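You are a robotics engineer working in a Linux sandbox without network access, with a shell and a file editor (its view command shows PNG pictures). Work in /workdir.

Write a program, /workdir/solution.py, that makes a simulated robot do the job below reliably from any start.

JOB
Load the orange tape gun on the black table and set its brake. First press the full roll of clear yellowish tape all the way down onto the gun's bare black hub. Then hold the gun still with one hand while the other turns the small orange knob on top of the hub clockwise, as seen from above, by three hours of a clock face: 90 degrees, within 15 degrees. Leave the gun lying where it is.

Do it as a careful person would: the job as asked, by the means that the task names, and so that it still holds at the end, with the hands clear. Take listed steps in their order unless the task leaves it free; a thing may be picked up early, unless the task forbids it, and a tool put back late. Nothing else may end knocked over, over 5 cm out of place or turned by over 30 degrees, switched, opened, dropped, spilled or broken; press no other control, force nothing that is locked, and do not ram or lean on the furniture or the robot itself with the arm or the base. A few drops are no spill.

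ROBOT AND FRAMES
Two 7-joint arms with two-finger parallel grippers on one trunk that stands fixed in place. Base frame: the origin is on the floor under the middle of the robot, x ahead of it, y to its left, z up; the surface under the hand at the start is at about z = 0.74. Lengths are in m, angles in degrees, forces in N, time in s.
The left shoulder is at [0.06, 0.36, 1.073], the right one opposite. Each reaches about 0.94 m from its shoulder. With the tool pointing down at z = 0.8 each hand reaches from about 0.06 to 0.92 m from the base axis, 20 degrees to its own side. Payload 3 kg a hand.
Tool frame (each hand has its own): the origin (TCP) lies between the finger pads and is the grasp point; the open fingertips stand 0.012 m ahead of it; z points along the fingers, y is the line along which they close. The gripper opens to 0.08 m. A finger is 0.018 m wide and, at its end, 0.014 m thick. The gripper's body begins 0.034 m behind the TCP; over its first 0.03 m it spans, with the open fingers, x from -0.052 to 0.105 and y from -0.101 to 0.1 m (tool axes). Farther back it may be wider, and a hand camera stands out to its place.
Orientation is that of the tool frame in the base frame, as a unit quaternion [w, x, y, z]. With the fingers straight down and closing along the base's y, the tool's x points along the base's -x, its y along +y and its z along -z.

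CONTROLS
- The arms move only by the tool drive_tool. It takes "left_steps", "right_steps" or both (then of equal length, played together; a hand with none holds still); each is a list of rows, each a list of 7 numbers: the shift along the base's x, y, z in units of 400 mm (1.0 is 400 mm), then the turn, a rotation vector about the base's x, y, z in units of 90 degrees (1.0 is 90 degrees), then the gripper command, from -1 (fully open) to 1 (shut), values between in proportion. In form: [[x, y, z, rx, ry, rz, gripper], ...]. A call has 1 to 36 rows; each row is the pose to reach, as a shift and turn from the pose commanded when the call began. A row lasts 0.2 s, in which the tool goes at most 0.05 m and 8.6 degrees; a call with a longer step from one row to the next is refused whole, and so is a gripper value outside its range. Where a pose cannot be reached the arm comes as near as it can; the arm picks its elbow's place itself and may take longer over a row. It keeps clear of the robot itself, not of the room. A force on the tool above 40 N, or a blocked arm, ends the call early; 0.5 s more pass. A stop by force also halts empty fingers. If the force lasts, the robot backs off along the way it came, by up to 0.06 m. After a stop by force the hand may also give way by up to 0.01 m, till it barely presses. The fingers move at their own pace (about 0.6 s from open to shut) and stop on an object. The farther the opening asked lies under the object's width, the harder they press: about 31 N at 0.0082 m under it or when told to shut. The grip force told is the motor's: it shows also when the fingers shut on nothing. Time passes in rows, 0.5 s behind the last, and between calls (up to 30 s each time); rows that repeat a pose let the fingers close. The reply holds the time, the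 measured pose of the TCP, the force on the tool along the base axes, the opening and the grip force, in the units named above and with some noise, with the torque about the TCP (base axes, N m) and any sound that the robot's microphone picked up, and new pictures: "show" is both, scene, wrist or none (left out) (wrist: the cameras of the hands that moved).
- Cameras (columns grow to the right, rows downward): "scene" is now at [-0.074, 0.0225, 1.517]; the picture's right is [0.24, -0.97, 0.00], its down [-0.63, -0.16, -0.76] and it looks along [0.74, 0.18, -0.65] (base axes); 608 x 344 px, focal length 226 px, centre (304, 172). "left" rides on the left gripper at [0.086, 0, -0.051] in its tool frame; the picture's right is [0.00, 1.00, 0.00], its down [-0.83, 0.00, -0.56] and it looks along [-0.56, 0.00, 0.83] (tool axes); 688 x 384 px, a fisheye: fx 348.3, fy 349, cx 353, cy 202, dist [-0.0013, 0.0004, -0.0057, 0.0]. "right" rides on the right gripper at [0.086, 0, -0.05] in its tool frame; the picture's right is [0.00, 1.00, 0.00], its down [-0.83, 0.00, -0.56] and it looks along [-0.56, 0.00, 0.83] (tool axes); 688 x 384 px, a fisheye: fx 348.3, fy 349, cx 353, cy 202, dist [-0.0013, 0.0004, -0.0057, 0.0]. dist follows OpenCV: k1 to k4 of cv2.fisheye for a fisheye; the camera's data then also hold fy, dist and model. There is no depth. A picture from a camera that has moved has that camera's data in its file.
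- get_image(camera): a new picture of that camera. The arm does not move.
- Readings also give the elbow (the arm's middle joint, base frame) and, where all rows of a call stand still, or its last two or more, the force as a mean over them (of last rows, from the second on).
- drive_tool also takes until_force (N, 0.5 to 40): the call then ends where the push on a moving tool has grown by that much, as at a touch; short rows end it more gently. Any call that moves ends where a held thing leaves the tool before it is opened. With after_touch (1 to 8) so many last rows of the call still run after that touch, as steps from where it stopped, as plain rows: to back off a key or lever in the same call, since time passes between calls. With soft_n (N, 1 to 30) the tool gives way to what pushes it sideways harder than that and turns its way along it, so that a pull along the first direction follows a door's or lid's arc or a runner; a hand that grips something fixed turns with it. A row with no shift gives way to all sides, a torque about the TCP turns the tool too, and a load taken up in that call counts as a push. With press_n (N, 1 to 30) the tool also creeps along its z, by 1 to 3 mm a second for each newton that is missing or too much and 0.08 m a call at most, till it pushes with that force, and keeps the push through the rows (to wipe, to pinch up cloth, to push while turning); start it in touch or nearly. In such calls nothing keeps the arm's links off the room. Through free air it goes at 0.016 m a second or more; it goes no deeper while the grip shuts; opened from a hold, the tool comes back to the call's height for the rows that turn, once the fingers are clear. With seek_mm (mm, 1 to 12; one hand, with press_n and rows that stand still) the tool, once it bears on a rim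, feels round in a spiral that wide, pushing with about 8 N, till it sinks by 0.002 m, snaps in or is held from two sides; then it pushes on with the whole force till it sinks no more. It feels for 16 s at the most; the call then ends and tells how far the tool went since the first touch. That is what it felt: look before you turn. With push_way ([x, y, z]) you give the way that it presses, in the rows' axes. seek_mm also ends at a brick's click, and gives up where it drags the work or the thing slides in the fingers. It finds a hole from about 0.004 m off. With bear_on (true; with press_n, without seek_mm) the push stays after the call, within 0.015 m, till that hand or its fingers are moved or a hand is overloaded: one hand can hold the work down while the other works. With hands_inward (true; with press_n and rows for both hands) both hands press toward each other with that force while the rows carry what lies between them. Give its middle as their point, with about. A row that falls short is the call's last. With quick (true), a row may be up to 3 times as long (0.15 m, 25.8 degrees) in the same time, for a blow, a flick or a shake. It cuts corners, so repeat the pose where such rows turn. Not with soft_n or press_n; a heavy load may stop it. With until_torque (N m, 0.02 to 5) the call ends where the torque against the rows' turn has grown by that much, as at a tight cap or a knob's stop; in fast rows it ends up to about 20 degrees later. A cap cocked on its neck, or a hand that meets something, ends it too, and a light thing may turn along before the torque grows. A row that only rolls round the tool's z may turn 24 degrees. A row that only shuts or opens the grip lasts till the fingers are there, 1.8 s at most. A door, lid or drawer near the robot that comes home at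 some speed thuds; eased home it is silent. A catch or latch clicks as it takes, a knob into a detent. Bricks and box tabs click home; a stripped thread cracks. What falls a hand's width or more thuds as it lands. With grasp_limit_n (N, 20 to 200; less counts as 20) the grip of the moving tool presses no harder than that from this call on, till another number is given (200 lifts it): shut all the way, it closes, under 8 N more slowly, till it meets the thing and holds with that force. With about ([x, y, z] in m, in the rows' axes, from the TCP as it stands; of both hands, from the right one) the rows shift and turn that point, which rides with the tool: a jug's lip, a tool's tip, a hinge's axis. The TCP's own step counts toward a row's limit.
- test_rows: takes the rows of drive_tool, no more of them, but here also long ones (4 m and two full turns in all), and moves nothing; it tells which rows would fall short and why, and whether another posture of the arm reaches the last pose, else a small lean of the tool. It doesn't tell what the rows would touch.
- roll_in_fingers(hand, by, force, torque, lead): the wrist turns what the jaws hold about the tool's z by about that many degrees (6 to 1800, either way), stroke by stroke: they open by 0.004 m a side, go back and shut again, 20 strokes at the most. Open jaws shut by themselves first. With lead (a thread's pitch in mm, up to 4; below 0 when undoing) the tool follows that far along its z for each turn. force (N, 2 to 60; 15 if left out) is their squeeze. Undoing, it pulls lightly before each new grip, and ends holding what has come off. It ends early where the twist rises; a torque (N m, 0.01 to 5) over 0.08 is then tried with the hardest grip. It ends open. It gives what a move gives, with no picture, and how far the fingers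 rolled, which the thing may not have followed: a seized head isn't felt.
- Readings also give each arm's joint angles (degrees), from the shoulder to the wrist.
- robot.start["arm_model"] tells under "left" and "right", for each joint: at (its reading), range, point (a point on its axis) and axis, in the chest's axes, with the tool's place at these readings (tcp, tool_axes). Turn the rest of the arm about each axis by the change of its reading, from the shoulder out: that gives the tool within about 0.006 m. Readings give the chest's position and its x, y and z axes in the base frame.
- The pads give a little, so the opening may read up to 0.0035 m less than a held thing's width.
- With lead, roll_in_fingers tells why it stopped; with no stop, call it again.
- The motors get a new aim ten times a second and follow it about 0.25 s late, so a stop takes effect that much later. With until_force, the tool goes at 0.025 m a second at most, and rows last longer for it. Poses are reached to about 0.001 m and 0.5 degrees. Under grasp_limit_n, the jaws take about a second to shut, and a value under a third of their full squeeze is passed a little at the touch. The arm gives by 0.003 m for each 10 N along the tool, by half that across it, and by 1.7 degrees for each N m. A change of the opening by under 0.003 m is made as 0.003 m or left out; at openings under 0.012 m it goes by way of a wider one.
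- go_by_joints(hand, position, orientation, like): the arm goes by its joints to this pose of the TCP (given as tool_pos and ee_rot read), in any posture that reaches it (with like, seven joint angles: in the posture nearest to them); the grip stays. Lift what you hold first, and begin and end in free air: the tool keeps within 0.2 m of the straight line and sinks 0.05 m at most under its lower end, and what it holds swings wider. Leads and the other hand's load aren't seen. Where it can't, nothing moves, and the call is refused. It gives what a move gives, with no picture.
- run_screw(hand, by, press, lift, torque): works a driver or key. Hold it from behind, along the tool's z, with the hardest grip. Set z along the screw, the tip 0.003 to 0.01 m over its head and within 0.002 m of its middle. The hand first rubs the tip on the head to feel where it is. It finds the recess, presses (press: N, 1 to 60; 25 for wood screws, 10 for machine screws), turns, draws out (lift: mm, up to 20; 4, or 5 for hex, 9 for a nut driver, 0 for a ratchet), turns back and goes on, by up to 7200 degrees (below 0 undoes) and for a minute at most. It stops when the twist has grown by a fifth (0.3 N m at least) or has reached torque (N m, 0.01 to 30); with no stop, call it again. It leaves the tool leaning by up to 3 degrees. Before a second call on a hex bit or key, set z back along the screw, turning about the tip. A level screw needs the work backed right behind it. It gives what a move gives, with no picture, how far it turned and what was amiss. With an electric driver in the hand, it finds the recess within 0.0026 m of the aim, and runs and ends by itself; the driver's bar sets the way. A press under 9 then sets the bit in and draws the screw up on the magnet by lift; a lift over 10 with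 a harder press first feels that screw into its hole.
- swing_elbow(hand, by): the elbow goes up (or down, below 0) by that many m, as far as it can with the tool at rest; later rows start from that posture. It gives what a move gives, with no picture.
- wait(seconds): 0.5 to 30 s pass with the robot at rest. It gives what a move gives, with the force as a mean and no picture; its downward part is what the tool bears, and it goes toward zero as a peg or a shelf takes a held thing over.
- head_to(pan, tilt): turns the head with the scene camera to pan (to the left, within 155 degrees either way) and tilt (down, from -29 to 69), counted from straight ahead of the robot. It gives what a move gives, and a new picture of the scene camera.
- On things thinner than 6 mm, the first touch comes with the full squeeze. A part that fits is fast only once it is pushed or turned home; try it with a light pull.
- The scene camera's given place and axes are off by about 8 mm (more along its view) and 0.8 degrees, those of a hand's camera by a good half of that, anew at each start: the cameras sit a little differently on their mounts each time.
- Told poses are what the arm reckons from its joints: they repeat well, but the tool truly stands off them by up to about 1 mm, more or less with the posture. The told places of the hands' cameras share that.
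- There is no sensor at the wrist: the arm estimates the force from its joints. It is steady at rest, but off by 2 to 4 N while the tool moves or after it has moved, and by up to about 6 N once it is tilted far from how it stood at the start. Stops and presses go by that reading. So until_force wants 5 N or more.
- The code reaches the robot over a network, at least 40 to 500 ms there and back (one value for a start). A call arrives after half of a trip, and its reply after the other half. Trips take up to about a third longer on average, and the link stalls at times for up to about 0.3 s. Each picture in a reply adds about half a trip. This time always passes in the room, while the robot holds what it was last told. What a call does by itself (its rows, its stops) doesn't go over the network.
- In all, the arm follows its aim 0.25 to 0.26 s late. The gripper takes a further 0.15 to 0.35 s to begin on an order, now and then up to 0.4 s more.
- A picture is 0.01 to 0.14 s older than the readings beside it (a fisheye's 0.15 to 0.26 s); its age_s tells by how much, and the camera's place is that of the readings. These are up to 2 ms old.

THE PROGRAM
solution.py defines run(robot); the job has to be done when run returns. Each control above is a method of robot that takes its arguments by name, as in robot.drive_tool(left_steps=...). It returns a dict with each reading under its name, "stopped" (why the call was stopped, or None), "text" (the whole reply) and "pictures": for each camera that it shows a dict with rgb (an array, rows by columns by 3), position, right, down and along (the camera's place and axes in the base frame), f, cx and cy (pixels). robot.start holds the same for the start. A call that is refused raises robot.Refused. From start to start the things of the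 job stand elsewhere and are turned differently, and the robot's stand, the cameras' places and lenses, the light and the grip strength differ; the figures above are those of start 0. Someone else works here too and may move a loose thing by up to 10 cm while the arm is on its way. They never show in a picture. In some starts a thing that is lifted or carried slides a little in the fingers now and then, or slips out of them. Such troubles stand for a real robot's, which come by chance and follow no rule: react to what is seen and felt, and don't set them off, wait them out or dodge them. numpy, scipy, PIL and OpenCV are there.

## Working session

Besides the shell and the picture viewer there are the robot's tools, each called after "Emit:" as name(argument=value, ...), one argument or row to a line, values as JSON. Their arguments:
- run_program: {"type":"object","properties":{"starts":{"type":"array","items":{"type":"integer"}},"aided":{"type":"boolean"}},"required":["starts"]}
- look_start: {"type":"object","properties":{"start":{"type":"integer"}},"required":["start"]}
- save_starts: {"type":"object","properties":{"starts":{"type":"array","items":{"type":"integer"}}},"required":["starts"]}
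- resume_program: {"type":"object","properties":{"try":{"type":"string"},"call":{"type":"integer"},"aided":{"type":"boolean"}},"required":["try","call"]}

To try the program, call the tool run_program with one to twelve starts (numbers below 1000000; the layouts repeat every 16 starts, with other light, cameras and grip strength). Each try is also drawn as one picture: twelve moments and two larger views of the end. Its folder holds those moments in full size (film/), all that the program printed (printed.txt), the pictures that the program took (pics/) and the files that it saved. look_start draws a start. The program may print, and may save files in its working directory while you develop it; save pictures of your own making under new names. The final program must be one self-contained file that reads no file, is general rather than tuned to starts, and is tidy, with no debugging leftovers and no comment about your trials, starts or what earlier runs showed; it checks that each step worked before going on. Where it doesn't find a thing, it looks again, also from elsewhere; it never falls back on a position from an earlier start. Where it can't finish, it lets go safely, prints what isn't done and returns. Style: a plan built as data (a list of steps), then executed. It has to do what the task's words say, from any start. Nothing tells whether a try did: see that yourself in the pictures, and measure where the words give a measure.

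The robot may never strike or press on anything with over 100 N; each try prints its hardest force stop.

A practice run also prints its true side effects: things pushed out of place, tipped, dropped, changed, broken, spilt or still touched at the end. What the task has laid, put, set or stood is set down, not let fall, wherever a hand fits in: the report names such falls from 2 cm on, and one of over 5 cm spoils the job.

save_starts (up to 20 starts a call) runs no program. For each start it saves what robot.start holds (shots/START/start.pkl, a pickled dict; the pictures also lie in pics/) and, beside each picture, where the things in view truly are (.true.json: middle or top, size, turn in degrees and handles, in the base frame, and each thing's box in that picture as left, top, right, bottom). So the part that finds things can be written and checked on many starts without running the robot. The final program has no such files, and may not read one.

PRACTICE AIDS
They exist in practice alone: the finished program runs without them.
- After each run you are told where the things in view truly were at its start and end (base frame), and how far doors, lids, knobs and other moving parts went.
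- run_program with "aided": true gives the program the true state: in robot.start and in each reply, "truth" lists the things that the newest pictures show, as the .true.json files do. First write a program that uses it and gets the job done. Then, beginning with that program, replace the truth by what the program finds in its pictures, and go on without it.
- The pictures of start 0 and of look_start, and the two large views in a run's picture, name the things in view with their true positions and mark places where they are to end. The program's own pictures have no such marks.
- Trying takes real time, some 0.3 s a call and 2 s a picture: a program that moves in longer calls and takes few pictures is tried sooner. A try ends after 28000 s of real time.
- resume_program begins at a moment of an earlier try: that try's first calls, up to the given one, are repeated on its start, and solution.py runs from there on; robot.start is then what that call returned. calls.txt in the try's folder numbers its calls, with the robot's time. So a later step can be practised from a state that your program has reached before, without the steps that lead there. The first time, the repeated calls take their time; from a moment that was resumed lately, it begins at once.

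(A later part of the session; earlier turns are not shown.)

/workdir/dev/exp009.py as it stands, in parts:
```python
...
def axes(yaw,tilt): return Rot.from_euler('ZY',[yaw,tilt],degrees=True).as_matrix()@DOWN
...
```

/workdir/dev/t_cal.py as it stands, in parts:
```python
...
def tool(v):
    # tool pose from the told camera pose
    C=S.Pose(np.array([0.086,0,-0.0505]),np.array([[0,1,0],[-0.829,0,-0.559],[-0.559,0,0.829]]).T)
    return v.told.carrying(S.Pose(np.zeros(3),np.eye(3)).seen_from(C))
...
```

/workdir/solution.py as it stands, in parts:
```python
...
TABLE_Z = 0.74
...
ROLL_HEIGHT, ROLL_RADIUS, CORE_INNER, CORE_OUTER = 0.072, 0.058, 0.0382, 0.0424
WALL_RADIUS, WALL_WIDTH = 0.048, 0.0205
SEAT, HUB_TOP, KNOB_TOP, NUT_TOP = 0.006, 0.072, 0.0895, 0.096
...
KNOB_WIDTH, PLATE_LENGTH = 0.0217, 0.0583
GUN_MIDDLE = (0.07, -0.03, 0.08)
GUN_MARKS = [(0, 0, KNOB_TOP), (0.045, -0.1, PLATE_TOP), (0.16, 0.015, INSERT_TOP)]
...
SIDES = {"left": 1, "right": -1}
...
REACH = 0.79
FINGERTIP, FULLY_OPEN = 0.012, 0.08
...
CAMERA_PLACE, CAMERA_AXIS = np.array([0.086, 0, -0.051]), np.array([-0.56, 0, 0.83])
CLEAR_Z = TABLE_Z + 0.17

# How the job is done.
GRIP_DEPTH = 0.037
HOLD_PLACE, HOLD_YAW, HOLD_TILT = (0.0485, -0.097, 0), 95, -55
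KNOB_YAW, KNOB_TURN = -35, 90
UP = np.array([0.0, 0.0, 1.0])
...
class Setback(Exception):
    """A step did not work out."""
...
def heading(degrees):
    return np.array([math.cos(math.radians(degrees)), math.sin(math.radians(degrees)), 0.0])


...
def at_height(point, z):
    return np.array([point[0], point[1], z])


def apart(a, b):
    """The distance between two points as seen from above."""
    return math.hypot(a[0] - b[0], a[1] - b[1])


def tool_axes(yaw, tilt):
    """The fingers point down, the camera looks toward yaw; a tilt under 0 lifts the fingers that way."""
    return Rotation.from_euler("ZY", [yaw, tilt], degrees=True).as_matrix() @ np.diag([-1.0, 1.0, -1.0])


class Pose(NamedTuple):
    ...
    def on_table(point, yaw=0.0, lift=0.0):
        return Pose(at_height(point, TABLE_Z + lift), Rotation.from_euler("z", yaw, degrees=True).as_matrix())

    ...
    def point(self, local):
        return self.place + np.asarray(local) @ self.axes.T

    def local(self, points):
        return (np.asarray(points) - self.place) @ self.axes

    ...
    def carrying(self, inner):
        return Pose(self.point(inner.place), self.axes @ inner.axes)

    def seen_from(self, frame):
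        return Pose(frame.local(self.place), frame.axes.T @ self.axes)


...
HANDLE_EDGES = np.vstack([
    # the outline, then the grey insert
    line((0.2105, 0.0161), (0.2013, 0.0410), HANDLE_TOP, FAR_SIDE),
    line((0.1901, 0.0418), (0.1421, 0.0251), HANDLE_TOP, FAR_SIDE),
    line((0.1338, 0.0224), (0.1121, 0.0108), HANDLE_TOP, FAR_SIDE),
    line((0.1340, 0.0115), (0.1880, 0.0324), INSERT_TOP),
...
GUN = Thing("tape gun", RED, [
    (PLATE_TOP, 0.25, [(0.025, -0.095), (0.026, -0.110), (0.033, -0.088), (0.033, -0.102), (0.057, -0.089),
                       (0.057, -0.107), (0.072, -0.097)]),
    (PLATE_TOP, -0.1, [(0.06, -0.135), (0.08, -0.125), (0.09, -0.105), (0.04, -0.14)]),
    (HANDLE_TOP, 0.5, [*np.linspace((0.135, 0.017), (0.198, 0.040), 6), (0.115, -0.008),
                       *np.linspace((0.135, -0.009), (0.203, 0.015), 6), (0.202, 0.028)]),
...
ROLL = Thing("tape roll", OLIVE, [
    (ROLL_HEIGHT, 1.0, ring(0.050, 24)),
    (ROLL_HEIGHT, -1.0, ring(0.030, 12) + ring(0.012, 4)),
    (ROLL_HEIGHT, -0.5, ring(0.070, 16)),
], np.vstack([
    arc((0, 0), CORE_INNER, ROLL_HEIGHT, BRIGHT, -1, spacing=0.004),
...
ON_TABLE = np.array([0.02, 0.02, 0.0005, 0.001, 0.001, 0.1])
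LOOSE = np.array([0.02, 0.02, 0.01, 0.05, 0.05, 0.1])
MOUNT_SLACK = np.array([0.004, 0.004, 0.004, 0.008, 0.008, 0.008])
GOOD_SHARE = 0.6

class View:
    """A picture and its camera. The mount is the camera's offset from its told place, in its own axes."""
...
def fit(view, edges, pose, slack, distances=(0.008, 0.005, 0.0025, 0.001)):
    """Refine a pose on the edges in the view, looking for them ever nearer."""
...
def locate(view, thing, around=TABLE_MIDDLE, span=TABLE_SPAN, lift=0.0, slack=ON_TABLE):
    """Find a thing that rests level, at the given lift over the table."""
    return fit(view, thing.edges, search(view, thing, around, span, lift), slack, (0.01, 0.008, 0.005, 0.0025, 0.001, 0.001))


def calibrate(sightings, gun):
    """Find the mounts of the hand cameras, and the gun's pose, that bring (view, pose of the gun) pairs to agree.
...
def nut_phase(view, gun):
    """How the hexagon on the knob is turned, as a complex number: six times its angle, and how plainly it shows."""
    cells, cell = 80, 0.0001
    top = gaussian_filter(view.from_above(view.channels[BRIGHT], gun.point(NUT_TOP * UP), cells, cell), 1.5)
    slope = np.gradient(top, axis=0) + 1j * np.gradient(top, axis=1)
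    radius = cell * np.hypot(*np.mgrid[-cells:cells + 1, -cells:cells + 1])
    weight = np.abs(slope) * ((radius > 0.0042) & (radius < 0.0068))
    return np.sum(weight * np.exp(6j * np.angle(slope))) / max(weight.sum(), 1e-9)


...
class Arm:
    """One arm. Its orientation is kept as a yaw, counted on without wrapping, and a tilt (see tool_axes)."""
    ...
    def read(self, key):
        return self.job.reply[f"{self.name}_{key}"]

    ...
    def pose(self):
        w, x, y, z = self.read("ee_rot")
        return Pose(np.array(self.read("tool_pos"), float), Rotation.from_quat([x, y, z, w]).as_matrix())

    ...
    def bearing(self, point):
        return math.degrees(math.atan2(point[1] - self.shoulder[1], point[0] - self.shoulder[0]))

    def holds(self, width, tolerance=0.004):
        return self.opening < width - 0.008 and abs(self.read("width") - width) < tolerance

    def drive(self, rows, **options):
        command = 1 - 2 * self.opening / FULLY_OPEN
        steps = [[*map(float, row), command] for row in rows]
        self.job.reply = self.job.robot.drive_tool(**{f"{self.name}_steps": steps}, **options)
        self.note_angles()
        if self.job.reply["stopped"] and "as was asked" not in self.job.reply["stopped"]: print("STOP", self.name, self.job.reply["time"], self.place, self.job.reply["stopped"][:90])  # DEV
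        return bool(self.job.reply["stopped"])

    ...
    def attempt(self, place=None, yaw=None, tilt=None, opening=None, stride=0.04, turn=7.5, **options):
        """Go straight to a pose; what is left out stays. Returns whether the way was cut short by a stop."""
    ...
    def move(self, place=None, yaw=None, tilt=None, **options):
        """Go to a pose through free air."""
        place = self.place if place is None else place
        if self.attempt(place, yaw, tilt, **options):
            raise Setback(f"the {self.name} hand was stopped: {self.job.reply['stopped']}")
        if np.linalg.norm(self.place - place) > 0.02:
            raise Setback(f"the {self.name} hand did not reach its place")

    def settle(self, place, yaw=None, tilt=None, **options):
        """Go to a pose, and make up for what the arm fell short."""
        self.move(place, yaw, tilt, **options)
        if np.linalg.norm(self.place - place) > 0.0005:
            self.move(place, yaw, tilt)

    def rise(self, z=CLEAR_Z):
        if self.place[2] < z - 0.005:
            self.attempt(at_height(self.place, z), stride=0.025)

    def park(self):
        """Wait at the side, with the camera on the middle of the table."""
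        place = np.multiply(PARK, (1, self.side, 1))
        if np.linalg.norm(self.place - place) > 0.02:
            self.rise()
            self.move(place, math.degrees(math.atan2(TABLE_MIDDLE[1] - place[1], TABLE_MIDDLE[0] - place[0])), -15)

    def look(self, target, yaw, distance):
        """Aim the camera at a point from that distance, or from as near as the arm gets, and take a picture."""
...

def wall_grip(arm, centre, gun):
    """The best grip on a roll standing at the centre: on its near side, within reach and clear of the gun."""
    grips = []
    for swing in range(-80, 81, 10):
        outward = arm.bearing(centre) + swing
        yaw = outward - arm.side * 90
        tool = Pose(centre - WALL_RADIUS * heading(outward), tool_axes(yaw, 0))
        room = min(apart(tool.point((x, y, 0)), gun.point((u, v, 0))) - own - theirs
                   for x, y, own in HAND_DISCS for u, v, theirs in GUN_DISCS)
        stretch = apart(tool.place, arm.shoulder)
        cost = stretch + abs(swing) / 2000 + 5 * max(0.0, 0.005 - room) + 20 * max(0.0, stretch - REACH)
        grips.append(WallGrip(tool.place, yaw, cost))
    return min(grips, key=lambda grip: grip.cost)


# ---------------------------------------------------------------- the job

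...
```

```bash
cd /workdir; python3 - <<'E'
s=open('solution.py').read()
i=s.index('# ---------------------------------------------------------------- the job')
s=s[:i]+'''# ---------------------------------------------------------------- what is known

class Job:
    """The robot, and what it has found out so far."""

    def __init__(self, robot):
        self.robot, self.reply = robot, robot.start
        self.left, self.right = Arm(self, "left"), Arm(self, "right")
        self.mounts = {name: np.zeros(6) for name in ("left", "right", "scene")}
        self.gun = self.roll = None  # poses; the roll's is None while it has to be looked for
        self.carrier = None  # the arm that takes the roll
        self.held = None  # the roll's pose in the carrier's tool frame
        self.pressed_z = None  # the left tool's height with its fingertips on the seated roll
        self.turned = 0.0  # how far the knob has gone

    def other(self, arm):
        return self.right if arm is self.left else self.left

    def view(self, name):
        return View(name, self.robot.get_image(camera=name)["pictures"][name], self.mounts[name])

    def lookouts(self):
        """Views of the table: from where the cameras are, then from elsewhere."""
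        if self.reply is self.robot.start:
            yield [View(name, picture, self.mounts[name]) for name, picture in self.reply["pictures"].items()]
        yield [self.view(name) for name in self.mounts]
        for arm in [self.other(self.carrier)] if self.held else [self.right, self.left]:
            if not self.held:
                self.other(arm).park()
            for x, y in LOOKOUTS:
                target = np.array([x, arm.side * y, TABLE_Z])
                yield [arm.look(target, arm.bearing(target), 0.5)]
            arm.park()
        for pan in (-25, 25):
            self.robot.head_to(pan=pan, tilt=45)
            yield [self.view("scene")]

    def spot(self, thing):
        """Roughly where the thing is, looking from one place after another."""
        for views in self.lookouts():
            sightings = [locate(view, thing, slack=LOOSE) for view in views]
            best = max(sightings, key=lambda sighting: sighting.share)
            log(f"spot {thing.name}", best.pose.place.round(3), round(best.pose.lean), [round(s.share, 2) for s in sightings])  # DEV
            if best.share > GOOD_SHARE:
                return Pose.on_table(best.pose.place, best.pose.yaw)
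        raise Setback(f"the {thing.name} is nowhere to be seen")

    def relocate_gun(self, take_view):
        """Place the gun exactly from a close view, following it if it has been moved. Returns that view."""
        for _ in range(4):
            view = take_view()
            sighting = fit(view, GUN.edges, self.gun, ON_TABLE, NEARBY)
            if sighting.share < 0.75:
                sighting = max(sighting, locate(view, GUN, self.gun.place, 0.15), key=lambda found: found.share)
            log("gun", view.name, sighting.pose.place.round(4), round(sighting.pose.yaw, 2), round(sighting.share, 2))  # DEV
            if sighting.share < GOOD_SHARE:
                self.gun = self.spot(GUN)
                continue
            before, self.gun = self.gun, Pose.on_table(sighting.pose.point(HUB_TOP * UP), sighting.pose.yaw)
            if apart(before.place, self.gun.place) < 0.015:
                return view
        raise Setback("the gun cannot be placed exactly")

    def view_gun(self, arm):
        middle = self.gun.point(GUN_MIDDLE)
        return arm.look(middle, arm.bearing(middle) - arm.side * 45, 0.24)

    def view_knob(self):
        """From over the knob, with the left hand turned away from the one that holds the gun."""
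        yaw = self.gun.yaw + 20
        place = self.gun.point(0.16 * UP) + 0.06 * heading(yaw)
        self.left.rise(place[2])
        self.left.move(place, yaw, 0, opening=FULLY_OPEN)
        return self.view("left")

    def roll_is_on_hub(self):
        return self.roll is not None and apart(self.roll.place, self.gun.place) < 0.012

    def check_held(self):
        """Make sure that the roll is still in the fingers, and see how it sits there. Returns the view."""
        arm = self.carrier
        if not arm.holds(WALL_WIDTH):
            self.held = None
            raise Setback("the roll slipped out of the fingers")
        view = self.view(arm.name)
        expected = arm.pose.carrying(self.held)
        for slide in np.arange(0, GRIP_DEPTH, 0.007):
            sighting = fit(view, ROLL.edges, Pose(expected.place - slide * UP, expected.axes), LOOSE)
            if sighting.share > 0.7:
                log("held", self.held.place.round(4), sighting.pose.seen_from(arm.pose).place.round(4), round(sighting.pose.lean, 1), round(sighting.share, 2))  # DEV
                self.held = sighting.pose.seen_from(arm.pose)
                break
        return view

    def carry(self, foot, yaw, **options):
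        """Bring the roll, if it is still held, upright to where the middle of its underside is at the foot."""
        if self.carrier.holds(WALL_WIDTH):
            axis = self.held.axes[:, 2]
            tilt = math.degrees(math.atan2(axis[0], -axis[2]))
            self.carrier.attempt(foot - tool_axes(yaw, tilt) @ self.held.place, yaw, tilt, **options)

    def release_roll(self):
        self.held = None
        self.carrier.grip(WALL_WIDTH + 0.008)
        self.carrier.rise()


def choose_carrier(job, gun):
    """The arm that has the less trouble with both the roll and the hub."""
    def trouble(arm):
        return max(wall_grip(arm, job.roll.place, gun).cost, reach_cost(arm, gun.point((-WALL_RADIUS, 0, 0))))

    return min((job.left, job.right), key=trouble)


# ---------------------------------------------------------------- the steps

def survey(job):
    """Look at the gun from three sides with each hand: that places the gun, and the cameras on their mounts."""
    gun = job.spot(GUN)
    job.roll = job.spot(ROLL)
    carrier = choose_carrier(job, gun)
    sightings = []
    for arm in (job.other(carrier), carrier):
        job.other(arm).park()
        for swing, distance in ((70, 0.21), (0, 0.3), (-70, 0.21)):
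            middle = gun.point(GUN_MIDDLE)
            view = arm.look(middle, arm.bearing(middle) + arm.side * swing, distance)
            sighting = locate(view, GUN, gun.place, 0.13, slack=LOOSE)
            if sighting.share > GOOD_SHARE:
                gun = Pose.on_table(sighting.pose.place, sighting.pose.yaw)
                sightings.append((view, sighting.pose))
    if any(sum(view.name == name for view, _ in sightings) < 2 for name in SIDES):
        raise Setback("too few good views of the gun")
    mounts, gun, disagreement = calibrate(sightings, gun)
    log("surveyed", len(sightings), gun.place.round(4), round(gun.yaw, 2), round(disagreement, 4))  # DEV
    if disagreement > 0.003:
        raise Setback("the views of the gun do not agree")
    job.mounts.update(mounts)
    job.gun = gun


def find_roll_again(job):
    """Look for the roll, and see whether the gun has shifted meanwhile."""
    job.roll = job.spot(ROLL)
    arm = choose_carrier(job, job.gun)
    job.other(arm).park()
    job.relocate_gun(lambda: job.view_gun(arm))


def pick_roll(job):
    """Take the roll by its wall, looking again on the way in."""
    for _ in range(4):
        arm = job.carrier = choose_carrier(job, job.gun)
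        expected, job.roll = job.roll, None
        grip = wall_grip(arm, expected.place, job.gun)
        job.other(arm).park()
        arm.rise()
        arm.move(at_height(grip.place, CLEAR_Z), grip.yaw, 0, opening=0.055)
        sighting = locate(job.view(arm.name), ROLL, expected.place, 0.15)
        log("roll", arm.name, sighting.pose.place.round(4), round(sighting.share, 2), round(grip.yaw + arm.side * 90 - arm.bearing(expected.place)), round(grip.cost, 2))  # DEV
        if sighting.share < GOOD_SHARE:
            raise Setback("the roll is not where it was seen")
        roll = Pose.on_table(sighting.pose.point(ROLL_HEIGHT * UP))
        if apart(roll.place, expected.place) < 0.02:
            break
        job.roll = roll
    else:
        raise Setback("the roll does not stay in one place")
    place = at_height(grip.place + roll.place - expected.place, TABLE_Z + ROLL_HEIGHT + FINGERTIP - GRIP_DEPTH)
    arm.move(place + (GRIP_DEPTH + 0.012) * UP, stride=0.025)
    arm.move(place, until_force=8)
    sighting = fit(job.view(arm.name), ROLL.edges, roll, ON_TABLE, NEARBY)
    log("roll low", sighting.pose.place.round(4), round(sighting.share, 2), arm.place)  # DEV
    if sighting.share < 0.4 or apart(sighting.pose.place, roll.place) > 0.005:
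        raise Setback("the roll's wall is not between the fingers")
    arm.grip(0)
    if not arm.holds(WALL_WIDTH):
        raise Setback("the fingers did not close on the roll's wall")
    job.held = roll.seen_from(arm.pose)


def mount_roll(job):
    """Carry the roll over the hub and lower it on as far as the finger in its core can go."""
    arm, helper = job.carrier, job.other(job.carrier)
    over = (NUT_TOP + 0.022) * UP
    arm.rise(arm.place[2] + over[2])
    for _ in range(4):
        yaw = job.gun.yaw + 8 - arm.side * 90
        job.carry(job.gun.point(over), yaw, stride=0.03)
        handle = fit(job.check_held(), HANDLE_EDGES, job.gun, ON_TABLE, NEARBY)
        shift = apart(handle.pose.point(GUN_MARKS[-1]), job.gun.point(GUN_MARKS[-1]))
        log("handle", arm.name, (job.gun.local(handle.pose.point(GUN_MARKS[2])) - GUN_MARKS[2]).round(4), round(handle.share, 2))  # DEV
        if handle.share > GOOD_SHARE and shift < 0.005:
            job.carry(job.gun.point((HUB_TOP + 0.012) * UP), yaw, until_force=10)
            job.carry(job.gun.point((HUB_TOP + 0.003 + FINGERTIP - job.held.place[2]) * UP), yaw, until_force=15)
            foot = job.gun.local(arm.pose.point(job.held.place))
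            log("lowered", foot.round(4), arm.place, arm.read("wrist_force"), arm.read("width"))  # DEV
            if foot[2] < HUB_TOP - 0.006 or not arm.holds(WALL_WIDTH):
                job.release_roll()
                return
            job.carry(job.gun.point(over), yaw, stride=0.02)
        job.carry(job.gun.point(over) + (0, arm.side * 0.27, 0), yaw, stride=0.03)
        job.relocate_gun(lambda: job.view_gun(helper))
        helper.park()
    raise Setback("the roll does not go onto the hub")


def press_roll(job):
    """See that the roll is on the hub, press it home with both fingertips and feel that it stands at its seat."""
    arm = job.left
    job.right.park()
    job.roll = None
    view = job.relocate_gun(job.view_knob)
    sightings = [locate(view, ROLL, job.gun.place, 0.03, lift, LOOSE) for lift in np.arange(SEAT, HUB_TOP, 0.02)]
    roll, share = max(sightings, key=lambda sighting: sighting.share)
    log("on hub", roll.place.round(4), round(roll.lean, 1), round(share, 2))  # DEV
    if share < GOOD_SHARE or apart(roll.place, job.gun.place) > 0.012:
        raise Setback("the roll is not on the hub")
    job.roll = roll
    seated_z = TABLE_Z + SEAT + ROLL_HEIGHT + FINGERTIP
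    arm.rise(roll.place[2] + ROLL_HEIGHT + FINGERTIP + 0.035)
    arm.move(at_height(job.gun.place, roll.place[2] + ROLL_HEIGHT + FINGERTIP + 0.035), job.gun.yaw, 0)
    for force in (22, 30, 36):
        touched = arm.attempt(at_height(job.gun.place, seated_z - 0.015), until_force=force)
        job.pressed_z = arm.place[2]
        log("pressed", touched, arm.place, arm.read("wrist_force"))  # DEV
        if touched and abs(job.pressed_z - seated_z) < 0.003:
            return
        arm.rise(job.pressed_z + 0.01)
    raise Setback("the roll is not down on its seat")


def hold_gun(job):
    """Pinch the cheek plate with the right hand, after feeling how high it lies."""
    arm = job.right
    job.relocate_gun(job.view_knob)
    yaw = job.gun.yaw + HOLD_YAW
    place = job.gun.point(HOLD_PLACE)
    arm.move(place + 0.07 * UP - 0.06 * heading(yaw), yaw, HOLD_TILT, opening=0.013)
    arm.move(place + 0.012 * UP, stride=0.025)
    if not arm.attempt(place - 0.01 * UP, until_force=6) or abs(arm.place[2] - place[2]) > 0.005:
        raise Setback("the cheek plate was not felt where it was seen")
    place = at_height(place, arm.place[2])
    arm.move(place + 0.008 * UP)
    arm.grip(0.076)
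    arm.settle(place - HOLD_DIP * UP, yaw, HOLD_TILT, until_force=10)
    log("pinch", round(place[2], 4), (arm.place - place).round(4))  # DEV
    arm.grip(PLATE_LENGTH - 0.013)
    log("pinched", arm.read("width"), arm.read("grip_force"), arm.read("wrist_force"))  # DEV
    if not arm.holds(PLATE_LENGTH, 0.0025):
        raise Setback("the fingers did not close on the cheek plate")


def turn_knob(job):
    """Turn the knob clockwise with the left hand, and see by the nut on it how far it has followed."""
    arm = job.left
    nut = nut_phase(job.relocate_gun(job.view_knob), job.gun)
    for _ in range(3):
        arm.settle(at_height(job.gun.place, job.pressed_z + 0.035), job.gun.yaw + KNOB_YAW, 0, opening=0.034)
        arm.settle(at_height(job.gun.place, job.pressed_z - 0.002), until_force=8)
        arm.grip(0)
        log("knob", arm.place, arm.read("width"), arm.read("wrist_force"), arm.read("moment"))  # DEV
        if not arm.holds(KNOB_WIDTH, 0.003):
            raise Setback("the fingers did not close on the knob")
        if not job.right.holds(PLATE_LENGTH, 0.0025):
            raise Setback("the gun is no longer held")
        start = arm.yaw
        stopped = arm.attempt(yaw=start - (KNOB_TURN - job.turned), tilt=0, turn=5, until_torque=1.0)
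        stroke = start - arm.yaw
        job.turned += stroke
        log("turned", stopped, round(job.turned, 1), arm.read("width"), arm.read("wrist_force"), arm.read("moment"), job.right.read("width"))  # DEV
        arm.grip(0.034)
        before, nut = nut, nut_phase(job.relocate_gun(job.view_knob), job.gun)
        if min(abs(before), abs(nut)) > 0.3:
            # The nut looks the same every 60 degrees, and the knob can only lag behind the fingers.
            job.turned -= (stroke - np.angle(before / nut, deg=True) / 6 + 10) % 60 - 10
        log("nut", round(job.turned, 1), round(abs(before), 2), round(abs(nut), 2))  # DEV
        if abs(job.turned - KNOB_TURN) < 7:
            return
        if stopped:
            raise Setback("the knob is too stiff")
    raise Setback("the knob does not follow the fingers")


def let_go(job):
    """Set down the roll if it is in a hand, open both hands and lift them off."""
    for arm in (job.left, job.right):
        if arm is job.carrier and job.held and arm.holds(WALL_WIDTH):
            foot = arm.pose.point(job.held.place)
            if foot[2] > TABLE_Z + NUT_TOP:
                foot = job.gun.point((-0.08, arm.side * 0.22, foot[2] - TABLE_Z))
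                job.carry(foot, arm.yaw, stride=0.03)
            job.carry(at_height(foot, TABLE_Z - 0.01), arm.yaw, until_force=8)
            job.release_roll()
        if arm.opening < arm.read("width") - 0.004:
            arm.grip(min(FULLY_OPEN, arm.read("width") + 0.014))
        if arm.tilt < -30 and arm.place[2] < CLEAR_Z - 0.01:
            arm.rise(arm.place[2] + 0.02)
            arm.attempt(at_height(arm.place, CLEAR_Z) - 0.06 * heading(arm.yaw), stride=0.025)
        arm.rise()
    job.held = None


def clear_hands(job):
    let_go(job)
    job.right.park()
    job.left.park()


# ---------------------------------------------------------------- the plan

class Step(NamedTuple):
    aim: str
    action: Callable
    tries: int
    retry_from: Callable  # where the plan is taken up again after a setback
    needed: Callable = lambda job: True


def roll_is_lost(job):
    return job.roll is None


def roll_is_off_hub(job):
    return not job.roll_is_on_hub()


PLAN = [
    Step("find the gun and the roll", survey, 3, survey),
    Step("find the roll again", find_roll_again, 2, find_roll_again, roll_is_lost),
    Step("pick up the roll", pick_roll, 6, find_roll_again, roll_is_off_hub),
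    Step("set the roll on the hub", mount_roll, 6, find_roll_again, roll_is_off_hub),
    Step("press the roll all the way down", press_roll, 3, find_roll_again),
    Step("hold the gun still", hold_gun, 4, hold_gun),
    Step("turn the knob by a quarter turn", turn_knob, 3, hold_gun),
    Step("take the hands away", clear_hands, 2, clear_hands),
]


def log(*words): open("log.txt", "a").write(" ".join(map(str, words)) + "\\n")  # DEV
def run(robot):
    np.set_printoptions(suppress=True, legacy="1.25")  # DEV
    job = Job(robot)
    actions = [step.action for step in PLAN]
    setbacks = [0] * len(PLAN)
    index = 0
    while index < len(PLAN):
        step = PLAN[index]
        try:
            if step.needed(job):
                step.action(job)
            index += 1
        except (Setback, robot.Refused) as trouble:
            print(f"Could not {step.aim}: {trouble}.")
            log("SETBACK", job.reply["time"], trouble)  # DEV
            let_go(job)
            setbacks[index] += 1
            if setbacks[index] == step.tries:
                print("Not done: " + "; ".join(rest.aim for rest in PLAN[index:-1]) + ".")
                return
            index = actions.index(step.retry_from)
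    print("The roll is seated and the brake is set.")
'''
s=s.replace('print("STOP"','log("STOP"')
s=s.replace("HOLD_PLACE, HOLD_YAW, HOLD_TILT = (0.0485, -0.097, 0), 95, -55","HOLD_PLACE, HOLD_YAW, HOLD_TILT, HOLD_DIP = (0.0485, -0.097, 0.0988), 95, -55, 0.0037")
s=s.replace("CLEAR_Z = TABLE_Z + 0.17","CLEAR_Z = TABLE_Z + 0.17\nLOOKOUTS = [(0.45, 0.2), (0.75, 0.2), (0.6, 0.0)]")
s=s.replace("GOOD_SHARE = 0.6","NEARBY = (0.004, 0.002, 0.001)\nGOOD_SHARE = 0.6")
s=s.replace('''def wall_grip(arm''','''def reach_cost(arm, place):
    stretch = apart(place, arm.shoulder)
    return stretch + 20 * max(0.0, stretch - REACH)


def wall_grip(arm''').replace('''        stretch = apart(tool.place, arm.shoulder)
        cost = stretch + abs(swing) / 2000 + 5 * max(0.0, 0.005 - room) + 20 * max(0.0, stretch - REACH)
''','''        cost = reach_cost(arm, tool.place) + abs(swing) / 2000 + 5 * max(0.0, 0.005 - room)
''')
s=s.replace('''    weight = np.abs(slope) * ((radius > 0.0042) & (radius < 0.0068))
    return np.sum(weight * np.exp(6j * np.angle(slope))) / max(weight.sum(), 1e-9)''','''    weight = np.abs(slope) * ((radius > 0.0042) & (radius < 0.0068))
    return np.sum(weight * np.exp(6j * (np.angle(slope) - math.radians(gun.yaw)))) / max(weight.sum(), 1e-9)''')
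open('solution.py','w').write(s)
E
python3 -c "import solution"
```

```text
(no output)
```

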